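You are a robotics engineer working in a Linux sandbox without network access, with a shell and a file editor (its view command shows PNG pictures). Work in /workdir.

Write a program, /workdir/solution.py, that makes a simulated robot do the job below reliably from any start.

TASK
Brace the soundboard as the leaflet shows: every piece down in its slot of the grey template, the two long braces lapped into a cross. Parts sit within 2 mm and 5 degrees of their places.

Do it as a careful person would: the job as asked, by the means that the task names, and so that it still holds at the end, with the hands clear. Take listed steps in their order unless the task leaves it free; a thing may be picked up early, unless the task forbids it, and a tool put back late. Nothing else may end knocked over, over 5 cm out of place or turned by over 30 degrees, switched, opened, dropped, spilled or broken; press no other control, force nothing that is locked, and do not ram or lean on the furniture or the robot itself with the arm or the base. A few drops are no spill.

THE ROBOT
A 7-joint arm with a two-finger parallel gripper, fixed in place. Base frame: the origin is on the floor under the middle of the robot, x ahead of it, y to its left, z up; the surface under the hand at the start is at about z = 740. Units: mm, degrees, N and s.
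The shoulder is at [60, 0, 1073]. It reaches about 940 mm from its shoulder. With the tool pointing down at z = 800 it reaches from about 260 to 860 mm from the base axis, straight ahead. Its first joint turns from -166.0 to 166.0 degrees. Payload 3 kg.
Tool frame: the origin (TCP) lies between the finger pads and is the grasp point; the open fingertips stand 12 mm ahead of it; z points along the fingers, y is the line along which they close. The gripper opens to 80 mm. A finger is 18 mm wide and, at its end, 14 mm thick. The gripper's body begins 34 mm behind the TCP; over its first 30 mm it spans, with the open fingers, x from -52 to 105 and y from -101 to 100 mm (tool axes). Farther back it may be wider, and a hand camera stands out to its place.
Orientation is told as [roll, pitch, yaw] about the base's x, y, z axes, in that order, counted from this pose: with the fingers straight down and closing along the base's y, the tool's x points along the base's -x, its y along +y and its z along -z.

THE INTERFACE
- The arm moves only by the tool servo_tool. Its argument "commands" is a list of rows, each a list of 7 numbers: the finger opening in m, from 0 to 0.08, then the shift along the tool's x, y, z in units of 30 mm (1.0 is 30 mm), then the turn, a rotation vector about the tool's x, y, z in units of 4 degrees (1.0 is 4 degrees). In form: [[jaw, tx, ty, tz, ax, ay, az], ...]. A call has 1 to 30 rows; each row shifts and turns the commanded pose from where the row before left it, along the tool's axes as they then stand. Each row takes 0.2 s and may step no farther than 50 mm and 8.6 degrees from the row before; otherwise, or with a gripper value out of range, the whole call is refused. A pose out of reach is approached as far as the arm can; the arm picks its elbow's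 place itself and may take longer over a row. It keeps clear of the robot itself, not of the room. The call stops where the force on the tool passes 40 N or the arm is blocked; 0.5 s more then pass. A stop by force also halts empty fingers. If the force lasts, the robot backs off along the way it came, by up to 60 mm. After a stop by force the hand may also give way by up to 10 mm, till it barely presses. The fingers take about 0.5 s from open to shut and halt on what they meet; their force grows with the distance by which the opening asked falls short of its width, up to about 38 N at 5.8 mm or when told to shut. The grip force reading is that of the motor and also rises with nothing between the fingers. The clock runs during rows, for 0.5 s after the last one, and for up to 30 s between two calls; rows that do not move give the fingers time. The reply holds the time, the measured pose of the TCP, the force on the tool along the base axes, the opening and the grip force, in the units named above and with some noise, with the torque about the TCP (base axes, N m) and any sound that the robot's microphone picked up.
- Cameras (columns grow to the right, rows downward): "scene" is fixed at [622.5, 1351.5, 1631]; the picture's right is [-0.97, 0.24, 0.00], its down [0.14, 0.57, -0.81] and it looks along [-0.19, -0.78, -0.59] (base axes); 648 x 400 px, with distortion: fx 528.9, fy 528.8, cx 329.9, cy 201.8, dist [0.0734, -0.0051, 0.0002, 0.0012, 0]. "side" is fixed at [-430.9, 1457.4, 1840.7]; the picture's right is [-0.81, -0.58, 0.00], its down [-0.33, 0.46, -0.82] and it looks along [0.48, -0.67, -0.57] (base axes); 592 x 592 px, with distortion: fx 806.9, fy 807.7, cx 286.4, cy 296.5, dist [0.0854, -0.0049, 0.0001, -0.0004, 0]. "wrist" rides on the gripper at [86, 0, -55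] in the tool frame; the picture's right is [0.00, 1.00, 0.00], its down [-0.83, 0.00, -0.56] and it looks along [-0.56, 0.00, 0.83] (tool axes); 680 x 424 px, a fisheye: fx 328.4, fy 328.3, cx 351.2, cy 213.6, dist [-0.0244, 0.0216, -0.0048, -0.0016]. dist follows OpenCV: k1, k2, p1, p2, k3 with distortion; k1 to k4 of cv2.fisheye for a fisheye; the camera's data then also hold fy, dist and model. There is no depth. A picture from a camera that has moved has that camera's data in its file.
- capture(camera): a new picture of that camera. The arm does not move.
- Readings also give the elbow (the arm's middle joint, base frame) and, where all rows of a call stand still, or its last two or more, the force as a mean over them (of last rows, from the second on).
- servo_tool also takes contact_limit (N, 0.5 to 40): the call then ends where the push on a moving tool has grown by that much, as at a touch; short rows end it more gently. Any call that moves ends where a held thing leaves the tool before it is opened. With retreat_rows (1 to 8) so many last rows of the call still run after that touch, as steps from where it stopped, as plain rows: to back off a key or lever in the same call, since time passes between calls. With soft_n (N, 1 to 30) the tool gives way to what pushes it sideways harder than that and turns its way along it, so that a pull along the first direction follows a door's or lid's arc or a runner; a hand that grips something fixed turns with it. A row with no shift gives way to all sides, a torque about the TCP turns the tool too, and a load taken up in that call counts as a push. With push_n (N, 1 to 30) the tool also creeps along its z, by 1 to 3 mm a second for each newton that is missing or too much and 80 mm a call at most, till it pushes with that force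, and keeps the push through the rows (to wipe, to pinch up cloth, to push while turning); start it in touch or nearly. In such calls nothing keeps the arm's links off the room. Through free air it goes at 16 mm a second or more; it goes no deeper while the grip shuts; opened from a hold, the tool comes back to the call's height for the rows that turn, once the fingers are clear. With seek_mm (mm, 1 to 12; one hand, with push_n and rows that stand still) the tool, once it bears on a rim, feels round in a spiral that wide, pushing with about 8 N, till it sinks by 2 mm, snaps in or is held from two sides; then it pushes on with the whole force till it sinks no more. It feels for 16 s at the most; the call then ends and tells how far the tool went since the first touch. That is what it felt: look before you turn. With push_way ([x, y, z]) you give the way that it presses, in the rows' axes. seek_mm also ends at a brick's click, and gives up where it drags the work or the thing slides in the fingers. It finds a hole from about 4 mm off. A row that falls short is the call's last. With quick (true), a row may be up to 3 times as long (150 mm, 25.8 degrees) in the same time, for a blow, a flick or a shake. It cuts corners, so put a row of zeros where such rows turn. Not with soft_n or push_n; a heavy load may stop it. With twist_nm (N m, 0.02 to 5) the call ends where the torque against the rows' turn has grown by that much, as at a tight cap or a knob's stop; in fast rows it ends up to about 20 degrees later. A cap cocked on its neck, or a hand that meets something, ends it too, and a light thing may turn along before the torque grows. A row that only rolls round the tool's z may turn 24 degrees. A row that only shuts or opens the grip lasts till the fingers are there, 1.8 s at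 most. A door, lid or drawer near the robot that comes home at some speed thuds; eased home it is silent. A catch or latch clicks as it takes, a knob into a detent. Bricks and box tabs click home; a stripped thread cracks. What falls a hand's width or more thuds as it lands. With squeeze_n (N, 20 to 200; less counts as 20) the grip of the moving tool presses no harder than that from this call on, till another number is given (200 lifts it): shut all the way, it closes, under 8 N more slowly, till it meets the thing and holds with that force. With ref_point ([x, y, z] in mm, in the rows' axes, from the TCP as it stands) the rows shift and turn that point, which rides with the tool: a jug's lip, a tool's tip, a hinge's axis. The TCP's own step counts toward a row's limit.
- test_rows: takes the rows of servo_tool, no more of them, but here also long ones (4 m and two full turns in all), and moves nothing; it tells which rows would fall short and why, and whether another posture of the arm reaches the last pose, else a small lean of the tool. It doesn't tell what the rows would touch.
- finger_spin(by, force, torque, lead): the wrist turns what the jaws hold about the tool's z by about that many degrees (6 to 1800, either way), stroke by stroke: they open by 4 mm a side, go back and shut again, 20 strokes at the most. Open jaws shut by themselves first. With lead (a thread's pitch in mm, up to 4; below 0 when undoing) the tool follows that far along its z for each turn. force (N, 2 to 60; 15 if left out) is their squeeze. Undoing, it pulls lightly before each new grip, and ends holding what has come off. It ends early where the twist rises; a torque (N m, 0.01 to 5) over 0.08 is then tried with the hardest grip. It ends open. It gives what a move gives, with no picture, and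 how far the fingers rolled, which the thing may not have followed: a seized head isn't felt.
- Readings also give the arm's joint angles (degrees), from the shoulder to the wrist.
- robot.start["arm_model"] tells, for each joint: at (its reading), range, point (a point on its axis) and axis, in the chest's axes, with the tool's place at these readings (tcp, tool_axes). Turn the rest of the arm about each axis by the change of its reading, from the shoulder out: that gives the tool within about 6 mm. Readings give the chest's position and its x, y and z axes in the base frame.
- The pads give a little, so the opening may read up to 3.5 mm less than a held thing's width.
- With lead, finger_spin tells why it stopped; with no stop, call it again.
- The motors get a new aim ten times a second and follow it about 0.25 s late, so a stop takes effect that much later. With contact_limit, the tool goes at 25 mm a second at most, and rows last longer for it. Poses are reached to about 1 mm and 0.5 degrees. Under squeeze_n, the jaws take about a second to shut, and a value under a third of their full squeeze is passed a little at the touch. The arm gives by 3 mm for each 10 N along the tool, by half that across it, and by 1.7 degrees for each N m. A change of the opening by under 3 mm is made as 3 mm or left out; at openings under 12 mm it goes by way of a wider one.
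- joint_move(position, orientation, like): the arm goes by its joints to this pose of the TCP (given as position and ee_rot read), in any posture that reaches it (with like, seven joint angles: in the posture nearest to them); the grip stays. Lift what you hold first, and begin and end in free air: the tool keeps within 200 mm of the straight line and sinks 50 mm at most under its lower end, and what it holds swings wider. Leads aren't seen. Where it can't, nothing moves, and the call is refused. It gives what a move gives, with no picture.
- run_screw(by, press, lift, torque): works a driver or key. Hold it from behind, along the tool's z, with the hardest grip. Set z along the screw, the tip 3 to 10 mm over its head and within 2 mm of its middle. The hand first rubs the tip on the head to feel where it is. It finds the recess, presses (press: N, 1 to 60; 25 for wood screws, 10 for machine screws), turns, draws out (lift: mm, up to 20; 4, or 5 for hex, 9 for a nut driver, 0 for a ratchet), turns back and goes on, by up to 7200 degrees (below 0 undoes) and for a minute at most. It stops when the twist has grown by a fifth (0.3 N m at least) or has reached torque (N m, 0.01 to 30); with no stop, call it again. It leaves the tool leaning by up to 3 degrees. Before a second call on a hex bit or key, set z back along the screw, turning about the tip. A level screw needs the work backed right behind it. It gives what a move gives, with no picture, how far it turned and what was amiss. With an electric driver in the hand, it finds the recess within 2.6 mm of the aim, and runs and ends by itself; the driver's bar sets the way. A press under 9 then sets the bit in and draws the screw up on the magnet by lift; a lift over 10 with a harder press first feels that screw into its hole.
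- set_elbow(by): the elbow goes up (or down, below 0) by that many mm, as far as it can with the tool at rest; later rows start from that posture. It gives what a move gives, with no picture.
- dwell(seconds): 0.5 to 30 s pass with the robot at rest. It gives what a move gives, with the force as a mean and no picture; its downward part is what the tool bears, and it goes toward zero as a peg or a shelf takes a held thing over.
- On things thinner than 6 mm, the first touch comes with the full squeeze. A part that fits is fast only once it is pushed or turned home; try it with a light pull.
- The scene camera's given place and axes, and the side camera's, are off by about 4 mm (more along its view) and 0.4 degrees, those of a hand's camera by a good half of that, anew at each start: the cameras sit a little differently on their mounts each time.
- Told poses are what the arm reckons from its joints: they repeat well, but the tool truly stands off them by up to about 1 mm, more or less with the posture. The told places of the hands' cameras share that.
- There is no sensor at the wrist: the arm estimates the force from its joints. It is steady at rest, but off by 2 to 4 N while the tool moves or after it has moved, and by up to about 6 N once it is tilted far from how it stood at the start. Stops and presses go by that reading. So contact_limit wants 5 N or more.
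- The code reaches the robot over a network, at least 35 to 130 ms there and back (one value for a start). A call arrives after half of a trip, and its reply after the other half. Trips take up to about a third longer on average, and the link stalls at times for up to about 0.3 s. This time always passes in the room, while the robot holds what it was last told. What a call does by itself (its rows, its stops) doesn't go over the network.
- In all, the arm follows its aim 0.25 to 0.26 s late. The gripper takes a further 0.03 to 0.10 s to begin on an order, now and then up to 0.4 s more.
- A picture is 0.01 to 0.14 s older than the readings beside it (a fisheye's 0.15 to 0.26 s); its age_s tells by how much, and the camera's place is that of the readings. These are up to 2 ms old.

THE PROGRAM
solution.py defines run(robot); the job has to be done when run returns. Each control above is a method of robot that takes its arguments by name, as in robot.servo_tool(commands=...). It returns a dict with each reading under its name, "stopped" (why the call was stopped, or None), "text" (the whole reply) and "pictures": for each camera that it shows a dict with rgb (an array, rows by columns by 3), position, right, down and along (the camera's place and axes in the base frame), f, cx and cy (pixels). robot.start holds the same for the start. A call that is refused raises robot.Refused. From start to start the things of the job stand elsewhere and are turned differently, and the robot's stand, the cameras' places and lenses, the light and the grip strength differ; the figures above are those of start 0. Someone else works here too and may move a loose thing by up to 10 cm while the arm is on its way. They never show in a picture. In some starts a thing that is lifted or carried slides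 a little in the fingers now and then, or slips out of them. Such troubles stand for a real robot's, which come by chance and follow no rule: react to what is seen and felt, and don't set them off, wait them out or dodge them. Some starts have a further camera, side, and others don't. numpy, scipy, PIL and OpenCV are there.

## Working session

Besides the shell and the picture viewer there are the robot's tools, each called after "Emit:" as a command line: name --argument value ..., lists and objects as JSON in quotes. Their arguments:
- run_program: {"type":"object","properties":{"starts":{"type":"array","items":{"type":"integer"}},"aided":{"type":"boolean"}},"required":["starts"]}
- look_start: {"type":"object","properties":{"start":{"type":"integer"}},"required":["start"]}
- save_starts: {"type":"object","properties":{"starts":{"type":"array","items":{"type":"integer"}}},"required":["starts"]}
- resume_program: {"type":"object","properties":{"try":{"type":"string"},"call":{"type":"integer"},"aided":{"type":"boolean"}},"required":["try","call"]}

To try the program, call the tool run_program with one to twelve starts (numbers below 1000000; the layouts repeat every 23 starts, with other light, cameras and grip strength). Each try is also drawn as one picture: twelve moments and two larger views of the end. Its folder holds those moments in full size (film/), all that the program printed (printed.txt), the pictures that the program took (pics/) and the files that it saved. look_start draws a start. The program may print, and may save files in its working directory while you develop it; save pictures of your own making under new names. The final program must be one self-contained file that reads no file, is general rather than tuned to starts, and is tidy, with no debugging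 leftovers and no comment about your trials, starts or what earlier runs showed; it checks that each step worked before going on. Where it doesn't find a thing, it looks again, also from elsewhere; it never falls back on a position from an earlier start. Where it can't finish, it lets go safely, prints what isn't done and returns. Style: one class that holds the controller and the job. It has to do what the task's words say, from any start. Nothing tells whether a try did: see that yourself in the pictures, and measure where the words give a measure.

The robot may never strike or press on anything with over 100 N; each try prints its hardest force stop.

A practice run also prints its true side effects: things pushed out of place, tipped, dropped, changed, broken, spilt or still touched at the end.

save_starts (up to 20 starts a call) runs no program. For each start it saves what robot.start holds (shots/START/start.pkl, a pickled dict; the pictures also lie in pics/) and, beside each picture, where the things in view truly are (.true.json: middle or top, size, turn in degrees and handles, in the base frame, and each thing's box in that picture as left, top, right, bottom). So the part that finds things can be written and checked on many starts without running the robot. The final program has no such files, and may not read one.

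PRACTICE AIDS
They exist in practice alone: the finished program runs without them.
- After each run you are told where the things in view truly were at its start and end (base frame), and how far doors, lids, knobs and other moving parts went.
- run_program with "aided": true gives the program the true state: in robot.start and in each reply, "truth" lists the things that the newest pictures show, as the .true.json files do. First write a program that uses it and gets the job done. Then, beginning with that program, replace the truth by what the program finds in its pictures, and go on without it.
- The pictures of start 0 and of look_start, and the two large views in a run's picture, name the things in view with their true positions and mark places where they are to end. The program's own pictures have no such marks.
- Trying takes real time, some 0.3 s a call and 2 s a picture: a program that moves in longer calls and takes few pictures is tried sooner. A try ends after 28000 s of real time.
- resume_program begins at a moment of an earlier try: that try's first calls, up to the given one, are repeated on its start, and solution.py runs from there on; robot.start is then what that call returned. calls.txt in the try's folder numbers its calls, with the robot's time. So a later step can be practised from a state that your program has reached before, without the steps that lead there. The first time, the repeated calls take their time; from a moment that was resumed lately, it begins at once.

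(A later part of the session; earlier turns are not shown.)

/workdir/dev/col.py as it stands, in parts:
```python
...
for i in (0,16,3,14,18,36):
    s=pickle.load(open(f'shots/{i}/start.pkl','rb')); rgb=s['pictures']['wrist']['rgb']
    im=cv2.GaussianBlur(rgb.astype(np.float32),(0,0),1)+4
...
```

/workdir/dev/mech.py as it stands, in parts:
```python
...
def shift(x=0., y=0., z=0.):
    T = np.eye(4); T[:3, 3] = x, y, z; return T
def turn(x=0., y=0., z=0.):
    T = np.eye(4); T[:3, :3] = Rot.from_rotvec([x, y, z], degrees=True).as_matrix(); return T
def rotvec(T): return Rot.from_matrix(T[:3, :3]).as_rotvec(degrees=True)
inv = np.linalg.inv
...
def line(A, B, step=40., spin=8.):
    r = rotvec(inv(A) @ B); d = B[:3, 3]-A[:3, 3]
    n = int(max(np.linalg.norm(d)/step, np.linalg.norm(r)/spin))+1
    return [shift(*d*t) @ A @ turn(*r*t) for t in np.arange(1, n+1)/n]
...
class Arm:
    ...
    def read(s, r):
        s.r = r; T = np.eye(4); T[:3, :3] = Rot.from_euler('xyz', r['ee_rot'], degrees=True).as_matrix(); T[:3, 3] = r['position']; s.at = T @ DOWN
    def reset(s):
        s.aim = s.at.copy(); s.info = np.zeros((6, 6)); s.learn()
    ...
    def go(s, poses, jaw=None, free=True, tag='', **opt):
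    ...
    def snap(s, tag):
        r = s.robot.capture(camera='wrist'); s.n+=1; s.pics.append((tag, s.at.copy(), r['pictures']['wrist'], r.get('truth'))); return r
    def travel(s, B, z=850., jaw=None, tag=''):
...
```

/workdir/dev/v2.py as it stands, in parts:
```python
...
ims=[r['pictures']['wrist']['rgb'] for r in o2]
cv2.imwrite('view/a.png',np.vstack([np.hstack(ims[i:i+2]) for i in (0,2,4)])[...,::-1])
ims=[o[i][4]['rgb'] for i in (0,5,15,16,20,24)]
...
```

```bash
cd /workdir; head -125 runs/007_start4/printed.txt | cut -c1-120
```

```text
--- dark bridge plate [-38. 677. 765. 191.   0.   0.] [ -2. 445. 769.   2.   0.   0.]
1 over: e [0.1 0.1 0.4] [-0.22  0.    0.1 ] F [-0.1, -0.7, -0.8] w 37.8 0.1
3 down: e [0.3 0.2 0.2] [-0.22  0.    0.1 ] F [0.3, 0.4, 0.9] w 37.8 0.0
5 shut: e [0.14 0.15 0.  ] [-0.21  0.01 -0.02] F [0.2, 0.5, 1.1] w 28.8 32.3
7 lift: e [ 0.4 -0.1 -0.1] [-0.22  0.   -0.  ] F [0.2, 0.4, -2.2] w 28.8 32.4
STOP stopped in row 5: the held thing left the tool; the commanded pose is now the measured one
9 hover: e [  98.35 -353.9    35.6 ] [ -0.28  -0.02 133.85] F [-0.5, -0.6, -1.5] w 0.0 25.3
12 near: e [-0.46 -0.1   0.1 ] [0.1  0.   0.25] F [0.4, -0.9, 0.9] w 0.0 25.0
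14 z3.0: e [-0.46 -0.7  -0.3 ] [0.1  0.   0.25] F [0.2, -0.7, 1.1] w 0.0 25.4
16 open: e [ 0.14  0.   -0.2 ] [0.1  0.   0.25] F [0.2, -0.2, 0.3] w 35.0 0.1
   => [602.0, -378.0, 742.0] -127.0 0 [740.0, 744.0] [504.9 -13.4]
--- top-notched cross brace [ 21. 551. 759. 160.   0.   0.] [-13. 479. 774. 148.   0.   0.]
19 over: e [ 0.01  0.15 -0.5 ] [-0.1  0.1 -0.1] F [0.2, 0.6, -0.5] w 15.0 0.1
21 down: e [0.31 0.45 0.5 ] [-0.1  0.2 -0.1] F [0.6, -0.8, -0.6] w 15.0 0.0
23 shut: e [0.1  0.35 0.32] [-0.13  0.19  0.42] F [0.4, -0.8, 0.1] w 6.0 31.6
25 lift: e [-0.19  0.45 -0.3 ] [-0.1  0.1  0.4] F [1.3, 0.4, -1.7] w 6.0 31.2
27 hover: e [0.9  0.46 0.3 ] [-0.07  0.21  0.15] F [-0.1, -0.3, -0.9] w 6.0 31.8
29 near: e [ 0.91 -0.15  0.6 ] [-0.07  0.21  0.05] F [0.0, 0.6, 1.5] w 6.0 32.5
31 z3.0: e [ 0.81 -0.35  1.1 ] [-0.07  0.21  0.15] F [-0.7, -1.3, 3.9] w 6.0 31.9
32 z1.0: e [ 0.41 -0.15  0.4 ] [-0.07  0.21  0.05] F [0.8, -0.1, 1.3] w 6.0 31.8
33 z-1.0: e [ 0.31 -0.05  0.6 ] [-0.    0.28  0.05] F [-0.1, 0.5, 2.0] w 6.0 32.5
35 open: e [ 0.21 -0.05  0.5 ] [-0.07  0.21  0.05] F [0.4, 0.5, 0.4] w 12.0 0.0
   => [480.0, -60.0, 763.0] -45.0 0 [755.0, 771.0] [480.2 -59.7]
--- bottom-notched cross brace [-57. 648. 759.  53.   0.   0.] [-14. 436. 774.  59.   0.   0.]
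38 over: e [ 0.34 -0.5   0.3 ] [ 0.09 -0.11  0.2 ] F [-0.1, 0.6, -0.5] w 15.2 0.0
40 down: e [-0.36 -0.1  -0.4 ] [ 0.1  -0.01 -0.2 ] F [-0.9, -0.3, 0.1] w 15.2 0.1
42 shut: e [-0.14 -0.02 -0.17] [ 0.09 -0.01 -0.19] F [-1.0, -0.4, 0.1] w 6.0 32.1
44 lift: e [ 0.24 -0.1  -0.4 ] [ 0.1  -0.01 -0.2 ] F [0.2, -0.5, -2.4] w 6.0 32.1
46 hover: e [ 0.39 -0.27  0.3 ] [-0.14  0.   -0.25] F [0.3, -0.4, -1.5] w 6.0 31.7
48 near: e [0.38 0.32 0.4 ] [-0.07  0.07 -0.15] F [0.2, -1.0, 0.3] w 6.0 31.7
50 z7.0: e [-0.12 -0.08  0.5 ] [-0.    0.   -0.25] F [-0.1, -0.6, 3.0] w 6.0 32.6
51 z5.0: e [ 0.08 -0.08  2.3 ] [ 0.14 -0.14 -0.15] F [0.5, 0.6, 4.8] w 6.0 31.7
52 z3.0: e [ 0.68 -0.28  3.5 ] [ 0.21 -0.35 -0.15] F [-2.1, -0.2, 8.8] w 6.2 32.1
54 open: e [ 0.68 -0.28  3.5 ] [ 0.21 -0.35 -0.15] F [0.4, 0.0, 0.0] w 12.0 0.0
   => [531.0, -60.0, 770.0] -135.0 1 [760.0, 780.0] [529.7 -59.6]
--- long tone bar [ 45. 525. 758. -56.   0.   0.] [  5. 452. 773.   9.   0.   0.]
57 over: e [1.6 0.  0.9] [-0.02 -0.1   0.1 ] F [-0.3, 0.0, -1.4] w 15.2 0.2
59 down: e [1.2 0.1 0.3] [-0.02 -0.1   0.1 ] F [-0.3, 0.6, 0.1] w 15.2 0.0
61 shut: e [0.97 0.17 0.25] [-0.02 -0.09  0.12] F [-0.1, 0.4, 0.0] w 6.0 32.0
63 lift: e [0.5 0.1 0.5] [-0.02 -0.1   0.1 ] F [-0.4, -0.5, -2.3] w 6.0 32.0
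65 hover: e [ 0.7  -0.26 -0.1 ] [-0.02  0.1  -0.05] F [0.3, 0.1, -0.7] w 6.0 31.9
67 near: e [0.4  0.02 0.2 ] [-0.02  0.1  -0.05] F [-0.2, 0.2, -0.5] w 6.0 32.2
69 z3.0: e [ 0.3   0.02 -0.2 ] [-0.02  0.1  -0.05] F [1.1, -0.5, 0.1] w 6.0 31.5
70 z1.0: e [0.4  0.12 0.5 ] [-0.02  0.1  -0.05] F [0.7, -0.2, -0.5] w 6.0 31.9
71 z-1.0: e [0.3  0.42 0.7 ] [ 0.    0.   -0.05] F [1.8, 0.3, 1.2] w 6.0 32.8
73 open: e [ 0.4   0.22 -0.5 ] [ 0.    0.   -0.05] F [1.4, 0.3, 0.5] w 12.0 0.0
   => [510.0, 40.0, 762.0] -166.0 0 [755.0, 769.0] [509.9  40.6]
--- short tone bar [ 31. 750. 758. -50.   0.   0.] [ 10. 447. 773.   4.   0.   0.]
76 over: e [ 0.6 -0.2 -0.3] [-0.03 -0.09 -0.  ] F [0.2, 0.3, -0.4] w 15.2 0.1
78 down: e [ 0.5 -0.3 -0.2] [-0.03 -0.09 -0.  ] F [-0.8, -0.8, 0.5] w 15.2 0.1
80 shut: e [ 0.43 -0.26 -0.07] [-0.03 -0.09  0.01] F [-0.7, -0.7, 0.3] w 6.0 31.8
82 lift: e [0.3 0.1 0.6] [-0.03 -0.09 -0.  ] F [-0.4, -1.6, -1.2] w 6.0 31.5
84 hover: e [ 0.09 -0.42 -0.1 ] [ 0.02 -0.1  -0.15] F [-0.8, -1.2, -0.3] w 6.0 32.0
86 near: e [ 0.19 -0.13  0.2 ] [ 0.02 -0.1  -0.25] F [-1.0, 0.4, 0.1] w 6.0 31.7
88 z3.0: e [0.39 0.17 0.4 ] [ 0.02 -0.1  -0.15] F [0.4, -0.4, 0.0] w 6.0 32.2
89 z1.0: e [ 0.19 -0.03  0.2 ] [ 0.12 -0.07 -0.15] F [-0.7, 0.5, 0.3] w 6.0 31.8
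90 z-1.0: e [ 0.09 -0.23  0.7 ] [ 0.02 -0.1  -0.15] F [-0.8, -0.2, 0.4] w 6.0 32.0
STOP stopped in row 1: the force on the tool passed its limit at 40 N (the readings are from after the stop); the comman
92 open: e [-0.11 -0.13  0.  ] [ 0.02 -0.1  -0.15] F [-1.2, 0.2, 2.0] w 12.0 0.2
   => [500.0, 78.0, 762.0] -166.0 0 [755.0, 769.0] [499.9  78.7]
--- finger brace [ 29. 557. 758.  47.   0.   0.] [ -3. 547. 772. -42.   0.   0.]
95 over: e [-0.4 -0.4  0.1] [-0.27  0.17  0.1 ] F [0.2, 0.3, 0.2] w 15.2 0.0
97 down: e [0.1 0.6 0. ] [-0.29  0.07  0.  ] F [0.9, -0.9, -0.5] w 15.2 0.1
99 shut: e [-0.01  0.36  0.03] [-0.28  0.07 -0.  ] F [0.8, -0.9, -0.6] w 6.0 32.3
STOP stopped in row 5: the held thing left the tool; the commanded pose is now the measured one
101 lift: e [0.2 0.6 0.5] [-0.27  0.17  0.1 ] F [-0.9, -1.0, -2.3] w 0.0 23.9
103 hover: e [-0.8  -0.82 -0.4 ] [ 0.28 -0.14  0.05] F [0.2, -0.1, 0.9] w 0.0 24.2
105 near: e [-0.01 -0.52  0.6 ] [-0.    0.28  0.05] F [0.2, 0.3, 0.2] w 0.0 23.9
107 z3.0: e [ 0.19 -0.02  0.1 ] [-0.07  0.21  0.05] F [0.2, -0.2, 0.1] w 0.0 23.9
108 z1.0: e [-0.01  0.38 -0.3 ] [-0.    0.28  0.05] F [0.4, 0.2, 0.0] w 0.0 24.3
109 z-1.0: e [0.39 0.18 0.3 ] [-0.07  0.21  0.05] F [0.4, 0.1, 0.0] w 0.0 24.3
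111 open: e [0.29 0.08 0.3 ] [ 0.21 -0.21  0.05] F [0.2, -0.1, 0.1] w 12.0 0.0
   => [550.0, 266.0, 746.0] 76.0 0 [740.0, 752.0] [606.8 -27.7]
--- finger brace [ 33. 586. 758. 102.   0.   0.] [ -6. 522. 772. 141.   0.   0.]
114 over: e [ 0.4 -0.3 -0.1] [-0.21  0.07 -0.2 ] F [-0.4, 0.1, -1.1] w 15.0 0.1
116 down: e [ 0.2  0.6 -0.2] [-0.21  0.07 -0.2 ] F [0.1, -0.7, 0.0] w 15.0 0.0
118 shut: e [0.1  0.5  0.07] [-0.2   0.06 -0.18] F [0.0, -0.6, 0.0] w 6.0 31.9
120 lift: e [-0.4  0.1 -0.1] [-0.21  0.07 -0.2 ] F [0.8, -0.3, -1.9] w 6.0 32.1
122 hover: e [-0.52 -0.04  0.6 ] [-0.21  0.07 -0.25] F [0.2, -0.1, 1.0] w 6.0 31.7
124 near: e [0.58 0.66 0.3 ] [-0.14  0.   -0.25] F [0.3, -0.2, -0.8] w 6.0 32.2
126 z3.0: e [0.48 0.56 1.2 ] [-0.21  0.07 -0.25] F [-0.1, -0.3, 1.3] w 6.0 31.8
127 z1.0: e [0.58 0.56 3.2 ] [-0.07  0.07 -0.25] F [-1.7, -0.4, 6.8] w 6.0 32.1
129 open: e [0.38 0.66 3.2 ] [-0.21  0.07 -0.25] F [0.6, 0.3, -1.0] w 12.0 0.0
   => [578.0, -55.0, 763.0] -45.0 7 [755.0, 772.0] [578.5 -56.1]
--- finger brace [ 36. 432. 758.  17.   0.   0.] [ -5. 344. 772.  50.   0.   0.]
132 over: e [0.  0.3 0.5] [-0.06 -0.08  0.  ] F [0.1, -0.5, -0.6] w 15.2 0.1
134 down: e [0.3 0.2 0.2] [-0.06 -0.08  0.  ] F [1.0, -0.8, -0.2] w 15.2 0.0
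136 shut: e [0.16 0.16 0.07] [-0.14 -0.02  0.01] F [1.0, -0.8, -0.2] w 6.0 32.0
138 lift: e [ 0.1  0.1 -0.5] [-0.14 -0.02  0.  ] F [-0.3, -1.0, -2.5] w 6.0 31.7
140 hover: e [-0.22 -0.07  0.4 ] [ 0.07 -0.07 -0.05] F [-0.7, -0.8, 0.6] w 6.0 31.9
142 near: e [ 0.07  0.62 -0.3 ] [ 0.07 -0.07 -0.05] F [-1.2, -1.1, -0.5] w 6.0 32.0
144 z3.0: e [ 0.07  0.22 -0.1 ] [ 0.07 -0.07 -0.05] F [-0.9, -1.3, -0.1] w 6.0 32.1
145 z1.0: e [-0.03  0.12  0.1 ] [ 0.07 -0.07 -0.05] F [0.0, -1.4, 0.2] w 6.0 32.1
146 z-1.0: e [-0.13  0.22  0.6 ] [ 0.    0.   -0.05] F [-0.1, -0.8, 3.2] w 6.0 31.5
148 open: e [-0.23  0.22  0.4 ] [ 0.    0.   -0.05] F [-0.2, -1.2, 3.5] w 12.2 0.5
   => [403.0, -28.0, 761.0] -135.0 0 [755.0, 767.0] [403.1 -27.9]
--- finger brace [-39. 542. 758. 200.   0.   0.] [ -9. 376. 772.  54.   0.   0.]
151 over: e [-0.2 -0.4 -0.3] [0.16 0.16 0.1 ] F [-1.0, -0.5, 0.0] w 15.2 0.0
153 down: e [-0.2  0.  -0.2] [ 0.13  0.06 -0.  ] F [0.5, -0.1, 0.0] w 15.2 0.3
155 shut: e [-0.26 -0.01 -0.05] [0.12 0.06 0.  ] F [0.6, 0.2, 0.0] w 6.0 32.1
157 lift: e [-0.3  0.3 -0.5] [ 0.13  0.06 -0.  ] F [-0.2, -1.1, -1.6] w 6.0 31.7
159 hover: e [-0.23  0.29  0.1 ] [ 0.21 -0.07  0.35] F [0.4, -0.3, -0.4] w 6.0 31.6
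161 near: e [ 0.46  0.48 -0.2 ] [-0.07 -0.21 -0.05] F [-0.2, -1.0, -1.3] w 6.0 32.3
163 z3.0: e [0.26 0.48 1.6 ] [ 0.   -0.28 -0.05] F [-0.2, -1.0, 2.6] w 6.0 31.9
164 z1.0: e [0.36 0.28 3.5 ] [ 0.07 -0.49 -0.05] F [-1.8, -0.6, 7.3] w 6.0 32.1
166 open: e [0.26 0.08 3.7 ] [ 0.14 -0.42 -0.05] F [0.0, -0.5, -1.0] w 12.0 0.0
   => [432.0, -57.0, 761.0] -135.0 0 [755.0, 767.0] [431.4 -56.2]
--- finger brace [-40. 786. 758.  74.   0.   0.] [-19. 528. 772. 110.   0.   0.]
169 over: e [-0.5  0.4  0.4] [0.08 0.06 0.  ] F [-0.7, 0.7, -1.3] w 15.2 0.1
171 down: e [-0.3 -0.1  0.5] [ 0.14 -0.03 -0.1 ] F [-1.2, 0.8, -1.1] w 15.2 0.1
173 shut: e [-0.25  0.02  0.5 ] [ 0.09  0.06 -0.09] F [-1.2, 0.8, -1.1] w 6.0 32.2
175 lift: e [-0.3 -0.2 -0.6] [0.08 0.06 0.  ] F [-0.9, 0.7, -2.0] w 6.0 32.3
177 hover: e [-0.18  0.31  0.1 ] [ 0.2  -0.2  -0.05] F [-0.1, -1.2, 0.1] w 5.8 32.3
179 near: e [-0.48  0.   -0.4 ] [ 0.2  -0.2  -0.15] F [-0.1, -1.5, 0.3] w 5.8 32.2
181 z3.0: e [-0.28 -0.1  -0.2 ] [ 0.2  -0.1  -0.05] F [0.1, -0.6, 0.3] w 5.8 31.5
182 z1.0: e [-0.28 -0.1  -0.3 ] [ 0.2  -0.1  -0.05] F [0.0, 0.2, 0.5] w 5.8 31.8
183 z-1.0: e [-0.28 -0.2   0.7 ] [ 0.1  -0.2  -0.15] F [-0.5, 1.0, 2.4] w 5.8 31.8
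185 open: e [-0.68 -0.1  -0.1 ] [ 0.1  -0.1  -0.15] F [-0.7, 0.5, 1.2] w 13.0 0.6
   => [558.0, -177.0, 761.0] -90.0 0 [755.0, 767.0] [ 558.1 -176.4]
--- finger brace [-56. 569. 758. -11.   0.   0.] [-24. 430. 772. 114.   0.   0.]
188 over: e [-0.3 -0.1 -0.2] [ 0.05  0.13 -0.1 ] F [0.8, -1.6, -1.4] w 15.8 0.0
190 down: e [0.  0.3 0.1] [0.05 0.13 0.  ] F [0.7, -0.8, 0.2] w 15.8 0.0
192 shut: e [ 0.01  0.29 -0.12] [0.05 0.13 0.  ] F [-0.2, -0.9, -1.3] w 6.0 31.6
194 lift: e [-0.4  0.4 -0.6] [0.05 0.13 0.  ] F [-0.9, 0.3, -2.5] w 6.0 32.3
196 hover: e [ 0.32  0.13 -0.6 ] [ 0.2  -0.2  -0.35] F [-0.9, -0.9, -0.2] w 6.0 32.3
```

View /workdir/runs/007_start4/film.png

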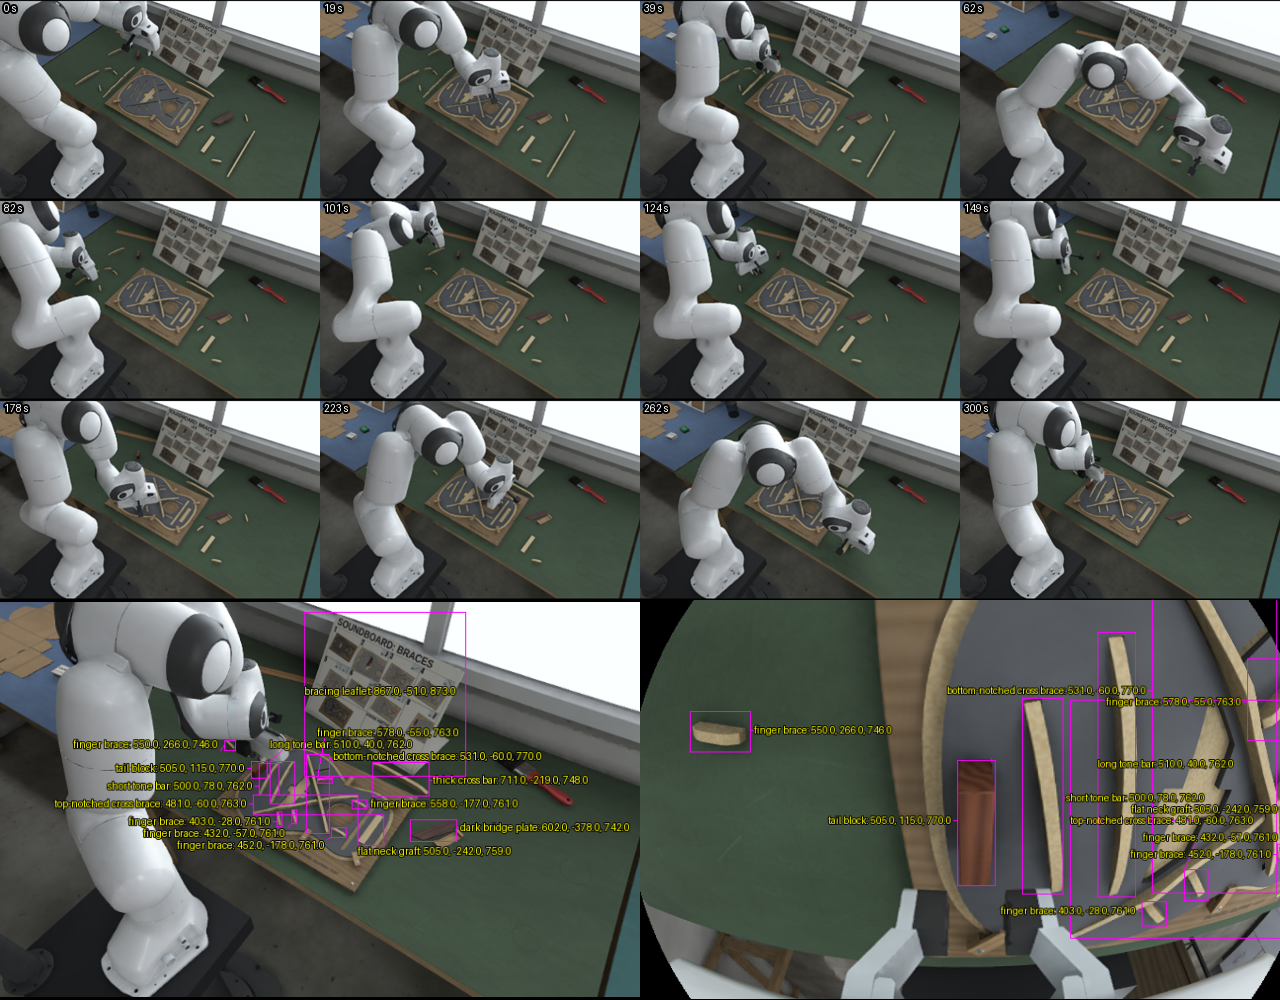

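```bash
cd /workdir; cat > dev/show.py <<'E'
import sys; from base import *
o=pickle.load(open(sys.argv[1],'rb')); idx=[int(i) for i in sys.argv[2].split(',')]; n=int(sys.argv[3]) if len(sys.argv)>3 else 3
x0,x1=(int(sys.argv[4]),int(sys.argv[5])) if len(sys.argv)>4 else (0,680)
ims=[]
for i in idx:
    im=o[i][2]['rgb'][:,x0:x1].copy(); cv2.putText(im,f'{i} {o[i][0][-26:]}',(4,14),0,.45,(255,255,0),1); ims.append(im)
while len(ims)%n: ims.append(0*ims[0])
cv2.imwrite('view/a.png',np.vstack([np.hstack(ims[i:i+n]) for i in range(0,len(ims),n)])[...,::-1])
E
python3 dev/show.py runs/007_start4/views.pkl 0,1,3,8,11,12,14,20,22,40,41,42,48,51,52 5 200 500
```

```text
(no output)
```

View /workdir/view/a.png

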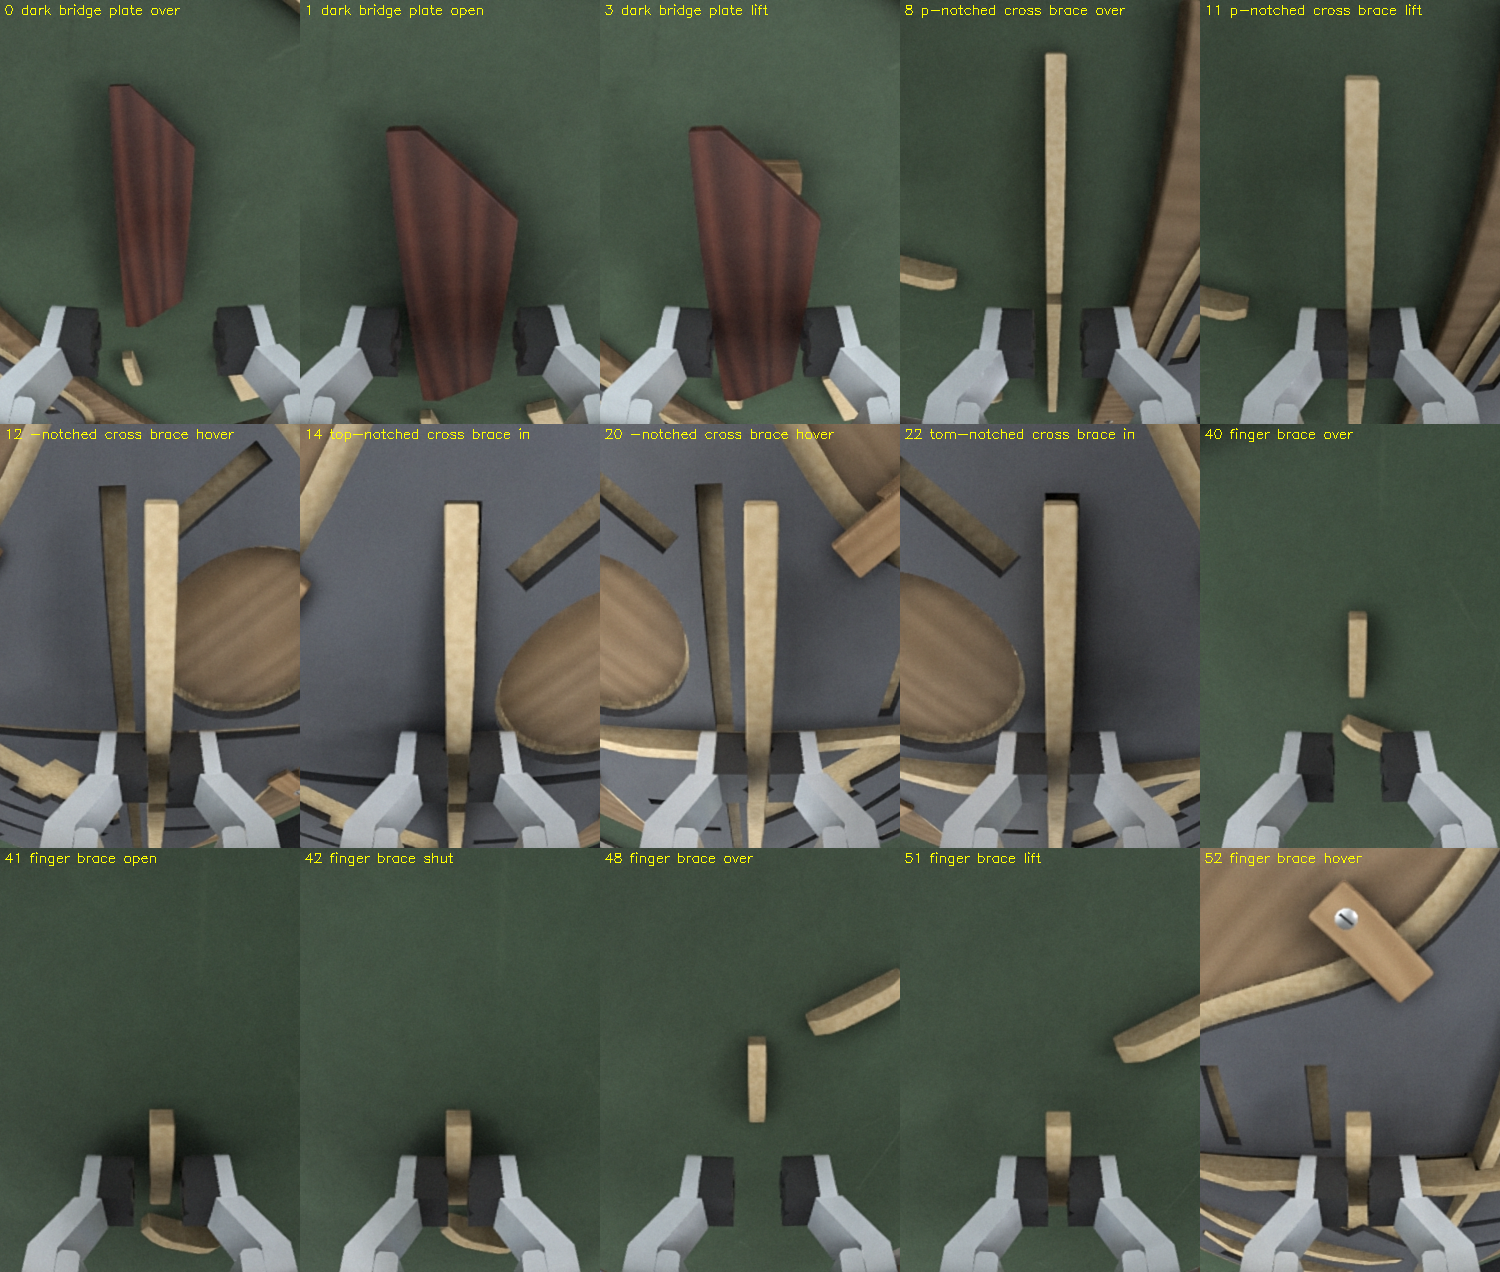

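```bash
cd /workdir; cat > dev/col2.py <<'E'
from base import *
import matplotlib; matplotlib.use('Agg'); import matplotlib.pyplot as plt
o=pickle.load(open('runs/007_start4/views.pkl','rb'))
ims=[o[12][2]['rgb'],o[8][2]['rgb']]+[pickle.load(open(f'shots/{i}/start.pkl','rb'))['pictures']['wrist']['rgb'] for i in (0,2,7,11)]
f,ax=plt.subplots(3,6,figsize=(18,9))
for k,im in enumerate(ims):
    s=cv2.GaussianBlur(im.astype(np.float32),(0,0),.8); g=np.log(s+1); e=np.abs(cv2.Sobel(g,-1,1,0)).max(2)+np.abs(cv2.Sobel(g,-1,0,1)).max(2)
    m=(e<.5)&(s[...,1]>15); m[300:]=0; p=s[m][::3]; a=np.log(p[:,0]/p[:,1]); b=np.log(p[:,2]/p[:,1]); c=np.clip(p/255*1.2,0,1)
    ax[0,k].scatter(p[:,1],a,c=c,s=1); ax[1,k].scatter(p[:,1],b,c=c,s=1); ax[2,k].scatter(a,b,c=c,s=1)
    ax[0,k].set_ylim(-.4,.6); ax[1,k].set_ylim(-.7,.3); ax[2,k].axis([-.4,.6,-.7,.3])
plt.tight_layout(); plt.savefig('view/a.png',dpi=80)
E
python3 dev/col2.py
```

```text
Traceback (most recent call last):
  File "/workdir/dev/col2.py", line 2, in <module>
    import matplotlib; matplotlib.use('Agg'); import matplotlib.pyplot as plt
    ^^^^^^^^^^^^^^^^^
ModuleNotFoundError: No module named 'matplotlib'
```

View /workdir/view/a.png

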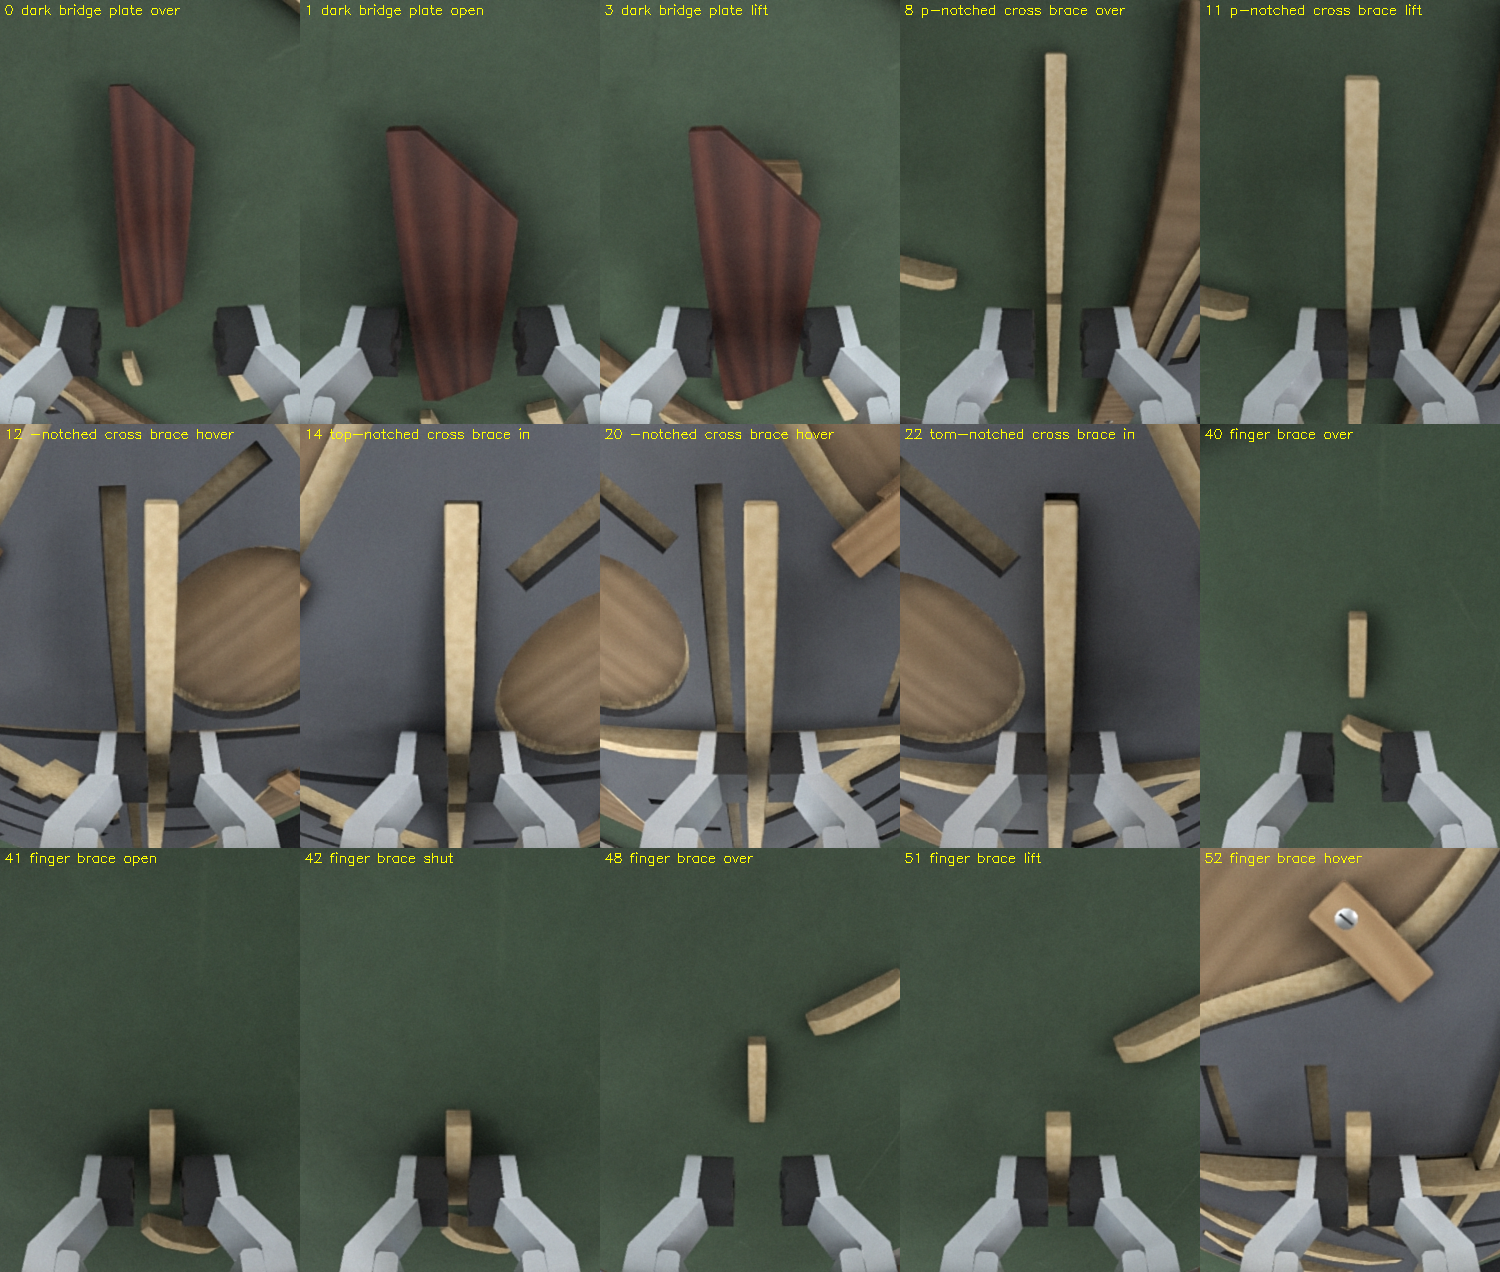

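```bash
cd /workdir; cat > dev/col2.py <<'E'
from base import *
o=pickle.load(open('runs/007_start4/views.pkl','rb'))
o6=pickle.load(open('runs/006_start4/views.pkl','rb'))
ims=[o[12][2]['rgb'],o6[15][4]['rgb']]+[pickle.load(open(f'shots/{i}/start.pkl','rb'))['pictures']['wrist']['rgb'] for i in (0,2,7)]
def plot(x,y,c,lim):
    I=np.full((260,260,3),255,np.uint8)
    for g in np.arange(-1,1,.1): 
        v=int(259-(g-lim[2])/(lim[3]-lim[2])*259); cv2.line(I,(0,v),(259,v),(120,)*3 if abs(g)<.01 else (225,)*3)
    u=((x-lim[0])/(lim[1]-lim[0])*259).astype(int).clip(0,259); v=(259-(y-lim[2])/(lim[3]-lim[2])*259).astype(int).clip(0,259); I[v,u]=c; I[:,0]=0;I[0]=0; return I
out=[]
for k,im in enumerate(ims):
    s=cv2.GaussianBlur(im.astype(np.float32),(0,0),.8); g=np.log(s+1); e=np.abs(cv2.Sobel(g,-1,1,0)).max(2)+np.abs(cv2.Sobel(g,-1,0,1)).max(2)
    m=(e<.6)&(s[...,1]>15); m[300:]=0; p=s[m]; a=np.log(p[:,0]/p[:,1]); b=np.log(p[:,2]/p[:,1]); c=p*.9
    out.append(np.vstack([plot(p[:,1],a,c,(0,255,-.4,.6)),plot(p[:,1],b,c,(0,255,-.7,.3)),plot(a,b,c,(-.4,.6,-.7,.3))]))
cv2.imwrite('view/a.png',np.hstack(out)[...,::-1])
E
python3 dev/col2.py
```

```text
(no output)
```

View /workdir/view/a.png

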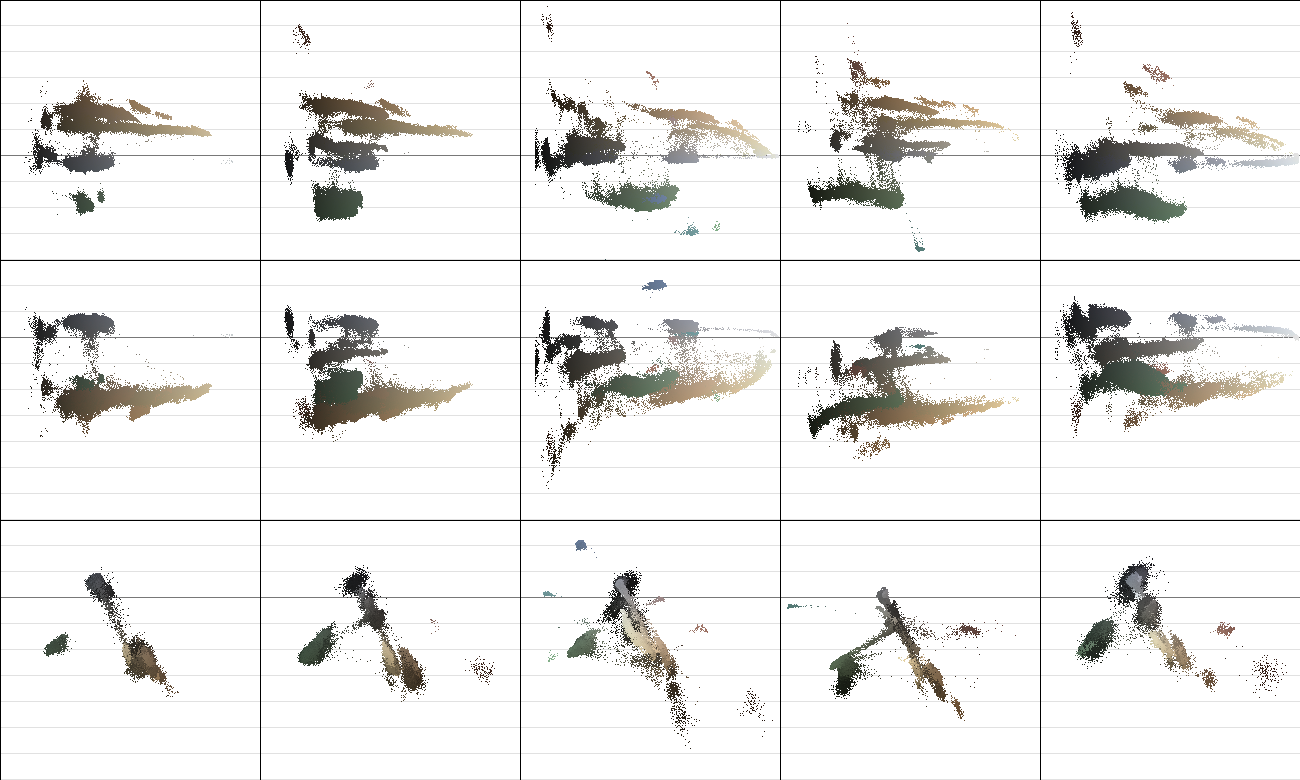

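```bash
cd /workdir; cat > dev/exp2.py <<'E'
def run(robot):
    np.set_printoptions(suppress=True, linewidth=200)
    a = Arm(robot); a.jaw=0
    Y = shift(z=-10.4)@a.at; S=turn(z=-134.95)
    def off(x,y,z,yaw=0): return shift(*(S[:3,:3]@[x,y,z]))@Y@turn(z=yaw)
    def rel(): return (S[:3,:3].T@(a.at[:3,3]-Y[:3,3])).round(1), rotvec(inv(Y)@a.at).round(1), a.r['force']
    offs=[(0,0,0),(1,0,0),(-1,0,0),(0,1,0),(0,-1,0),(-1,1,.4),(1,-1,-.4)]
    for mode in ('seek','spiral'):
      for x,y,w in offs:
        a.go(line(a.aim,off(x,y,12,w),4)+line(off(x,y,12,w),off(x,y,9,w),2),free=False); t=a.r['clock']
        if mode=='seek':
            r=robot.servo_tool(commands=[[0]*7]*3,push_n=8,seek_mm=2); a.read(r); a.reset()
            print(mode,x,y,w,rel(),round(r['clock']-t,1),r['stopped'], r['text'][:420] if x==1 and y==0 else '')
        else:
            z=a.at[2,3]-Y[2,3]; log=[]; k=0
            for i in range(12):
                rad=.4+.35*k; zc=max(z-2.5,-.8)
                P=[off(x+rad*np.cos(q),y+rad*np.sin(q),zc,w) for q in np.arange(8)*np.pi/4]+[off(x,y,zc,w)]
                a.go(P,free=False); z2=a.at[2,3]-Y[2,3]; log.append(round(float(z2),1))
                k=k+1 if z2>z-1.2 else 0
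                z=z2
                if z<.6 or k>5: break
            print(mode,x,y,w,rel(),round(a.r['clock']-t,1),log)
        X=shift(z=12-(a.aim[2,3]-Y[2,3]))@a.aim; a.go(line(a.aim,X,2),free=False)
        r=a.snap('up'); print('    ',[(t['centre'],t['tilt']) for t in r['truth'] if 'cross brace' in t['name']])
    pickle.dump(a.pics,open('views.pkl','wb'))
E
cat dev/mech.py dev/exp2.py > solution.py; sed -n 46,50p runs/007_start4/calls.txt | cut -c1-150
```

```text
46 66.4 s servo_tool
47 66.6 s capture
48 68.2 s servo_tool
49 68.3 s capture
50 69.5 s servo_tool
```

Emit:
resume_program --try "007_start4" --call 48 --aided true

```text
start 4: the program ran to its end; ended at 311 s after 101 calls; force stops 0; side effects: br x high is still touched; picture: runs/008_start4/film.png
truly, at the start (base frame, mm): top-notched cross brace middle [509.0, 195.0, 748.0], turned 1.0 degrees; bottom-notched cross brace middle [475.0, -551.0, 748.0], turned 176.0 degrees; thick cross bar middle [711.0, -219.0, 748.0], turned -96.0 degrees; long tone bar middle [431.0, 372.0, 747.0], turned 169.0 degrees; short tone bar middle [703.0, 386.0, 747.0], turned 161.0 degrees; finger brace middle [549.0, 266.0, 746.0], turned 76.0 degrees; finger brace middle [550.0, 321.0, 746.0], turned -45.0 degrees; finger brace middle [409.0, 254.0, 746.0], turned -127.0 degrees; finger brace middle [483.0, -339.0, 746.0], turned -19.0 degrees; finger brace middle [665.0, -502.0, 746.0], turned -146.0 degrees; finger brace middle [374.0, -474.0, 746.0], turned 113.0 degrees; flat neck graft middle [427.0, -407.0, 744.0], turned -5.0 degrees; tail block middle [746.0, 237.0, 755.0], turned -152.0 degrees; dark bridge plate middle [596.0, -413.0, 753.0], turned -117.0 degrees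; bracing leaflet middle [867.0, -51.0, 873.0], turned -98.0 degrees
truly, at the end (base frame, mm): top-notched cross brace middle [480.0, -60.0, 763.0], turned -45.0 degrees; bottom-notched cross brace middle [529.0, -59.0, 779.0], turned -135.0 degrees; thick cross bar middle [711.0, -219.0, 748.0], turned -96.0 degrees; long tone bar middle [431.0, 372.0, 747.0], turned 169.0 degrees; short tone bar middle [703.0, 386.0, 747.0], turned 161.0 degrees; finger brace middle [549.0, 266.0, 746.0], turned 76.0 degrees; finger brace middle [550.0, 321.0, 746.0], turned -45.0 degrees; finger brace middle [409.0, 254.0, 746.0], turned -127.0 degrees; finger brace middle [483.0, -339.0, 746.0], turned -19.0 degrees; finger brace middle [665.0, -502.0, 746.0], turned -146.0 degrees; finger brace middle [374.0, -474.0, 746.0], turned 113.0 degrees; flat neck graft middle [427.0, -407.0, 744.0], turned -5.0 degrees; tail block middle [746.0, 237.0, 755.0], turned -152.0 degrees; dark bridge plate middle [602.0, -378.0, 742.0], turned -127.0 degrees; wooden rest middle [594.0, -416.0, 745.0], turned -27.0 degrees; bracing leaflet middle [867.0, -51.0, 873.0], turned -98.0 degrees
[1.1, -1.0, -2.5]) 13.7 stopped in row 3: it sank and bears again, or is held from two sides; the commanded pose is now the measured one 
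     [([480.0, -60.0, 763.0], 0), ([531.0, -57.0, 781.0], 5)]
seek 0 1 0 (array([-0.6, -0.6,  3.9]), array([ 0.9, -0.1, -0.4]), [0.5, 0.7, -1.0]) 6.5 stopped in row 3: it sank and bears again, or is held from two sides; the commanded pose is now the measured one 
     [([480.0, -60.0, 763.0], 0), ([530.0, -58.0, 782.0], 5)]
seek 0 -1 0 (array([ 1.2, -0.2, -1.5]), array([-0.2,  1.4, -0.4]), [-1.0, -2.4, -1.0]) 6.7 stopped in row 3: it sank and bears again, or is held from two sides; the commanded pose is now the measured one 
     [([480.0, -60.0, 763.0], 0), ([529.0, -61.0, 777.0], 0)]
seek -1 1 0.4 (array([1.1, 0.6, 3.2]), array([ 0. , -1.2,  1. ]), [0.9, 6.9, 6.7]) 17.4 None 
     [([480.0, -62.0, 764.0], 13), ([529.0, -63.0, 779.0], 4)]
seek 1 -1 -0.4 (array([0.3, 0.7, 2.5]), array([ 0.2,  0.6, -2.2]), [0.1, -0.3, -1.1]) 9.2 stopped in row 3: it sank and bears again, or is held from two sides; the commanded pose is now the measured one 
     [([480.0, -60.0, 763.0], 0), ([529.0, -59.0, 777.0], 0)]
spiral 0 0 0 (array([-1.3, -0.2,  4.3]), array([ 0.1, -0.4, -0.1]), [-0.5, 0.6, 6.3]) 19.3 [5.9, 4.6, 4.5, 4.5, 4.5, 4.5, 4.4, 4.3]
     [([480.0, -60.0, 763.0], 0), ([531.0, -59.0, 779.0], 1)]
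spiral 1 0 0 (array([ 0.5, -0.5,  0.3]), array([-0. ,  0.1,  0. ]), [0.2, -0.8, -0.2]) 7.3 [5.9, 3.3, 0.3]
     [([481.0, -60.0, 763.0], 0), ([530.0, -60.0, 779.0], 1)]
spiral -1 0 0 (array([-2. , -0.4,  4.6]), array([-0. , -0.2, -0.1]), [-2.3, 1.1, 4.1]) 19.3 [6.0, 4.7, 4.6, 4.6, 4.6, 4.6, 4.6, 4.6]
     [([480.0, -60.0, 763.0], 0), ([531.0, -58.0, 779.0], 1)]
spiral 0 1 0 (array([-0.5,  1.1,  4.5]), array([-0. , -0.2, -0.2]), [-1.6, 1.4, 4.2]) 19.4 [6.4, 4.7, 4.5, 4.5, 4.5, 4.5, 4.5, 4.5]
     [([481.0, -61.0, 763.0], 0), ([531.0, -60.0, 779.0], 1)]
spiral 0 -1 0 (array([-0.9, -1.1,  4.4]), array([-0. , -0.2, -0.1]), [0.9, -0.4, 4.0]) 19.3 [7.1, 4.8, 4.5, 4.4, 4.4, 4.4, 4.4, 4.4]
     [([480.0, -60.0, 763.0], 0), ([530.0, -58.0, 779.0], 1)]
spiral -1 1 0.4 (array([-2.1,  1. ,  4.3]), array([-0. , -0.2,  0.3]), [-0.3, 1.4, 3.8]) 21.8 [7.9, 5.6, 4.4, 4.3, 4.3, 4.3, 4.3, 4.3, 4.3]
     [([481.0, -61.0, 763.0], 0), ([532.0, -59.0, 779.0], 1)]
spiral 1 -1 -0.4 (array([ 0.1, -0.9,  4.4]), array([ 0.1, -0.2, -0.6]), [0.7, 0.2, 3.8]) 19.3 [7.6, 5.7, 4.6, 4.4, 4.4, 4.4, 4.4, 4.4]
     [([480.0, -60.0, 763.0], 0), ([529.0, -59.0, 779.0], 1)]
```

```bash
cd /workdir; head -6 runs/008_start4/printed.txt | cut -c1-700; python3 dev/show.py runs/008_start4/views.pkl 0,2,5,7,8 5 200 500
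```

```text
seek 0 0 0 (array([ 1.6, -0.6,  4.6]), array([ 0.4, -0.8, -0.4]), [1.1, -0.5, 0.3]) 13.9 stopped in row 3: it sank and bears again, or is held from two sides; the commanded pose is now the measured one 
     [([480.0, -60.0, 763.0], 0), ([529.0, -60.0, 780.0], 4)]
seek 1 0 0 (array([ 1.4,  0.4, -1.2]), array([ 0.2,  1.2, -0.1]), [-0.4, -0.7, 0.3]) 5.8 stopped in row 3: it sank and bears again, or is held from two sides; the commanded pose is now the measured one clock: 91.9
position: [482.6, -107.5, 772.4]
ee_rot: [-0.2, 1.3, 45.0]
force: [-0.4, -0.7, 0.3]
```

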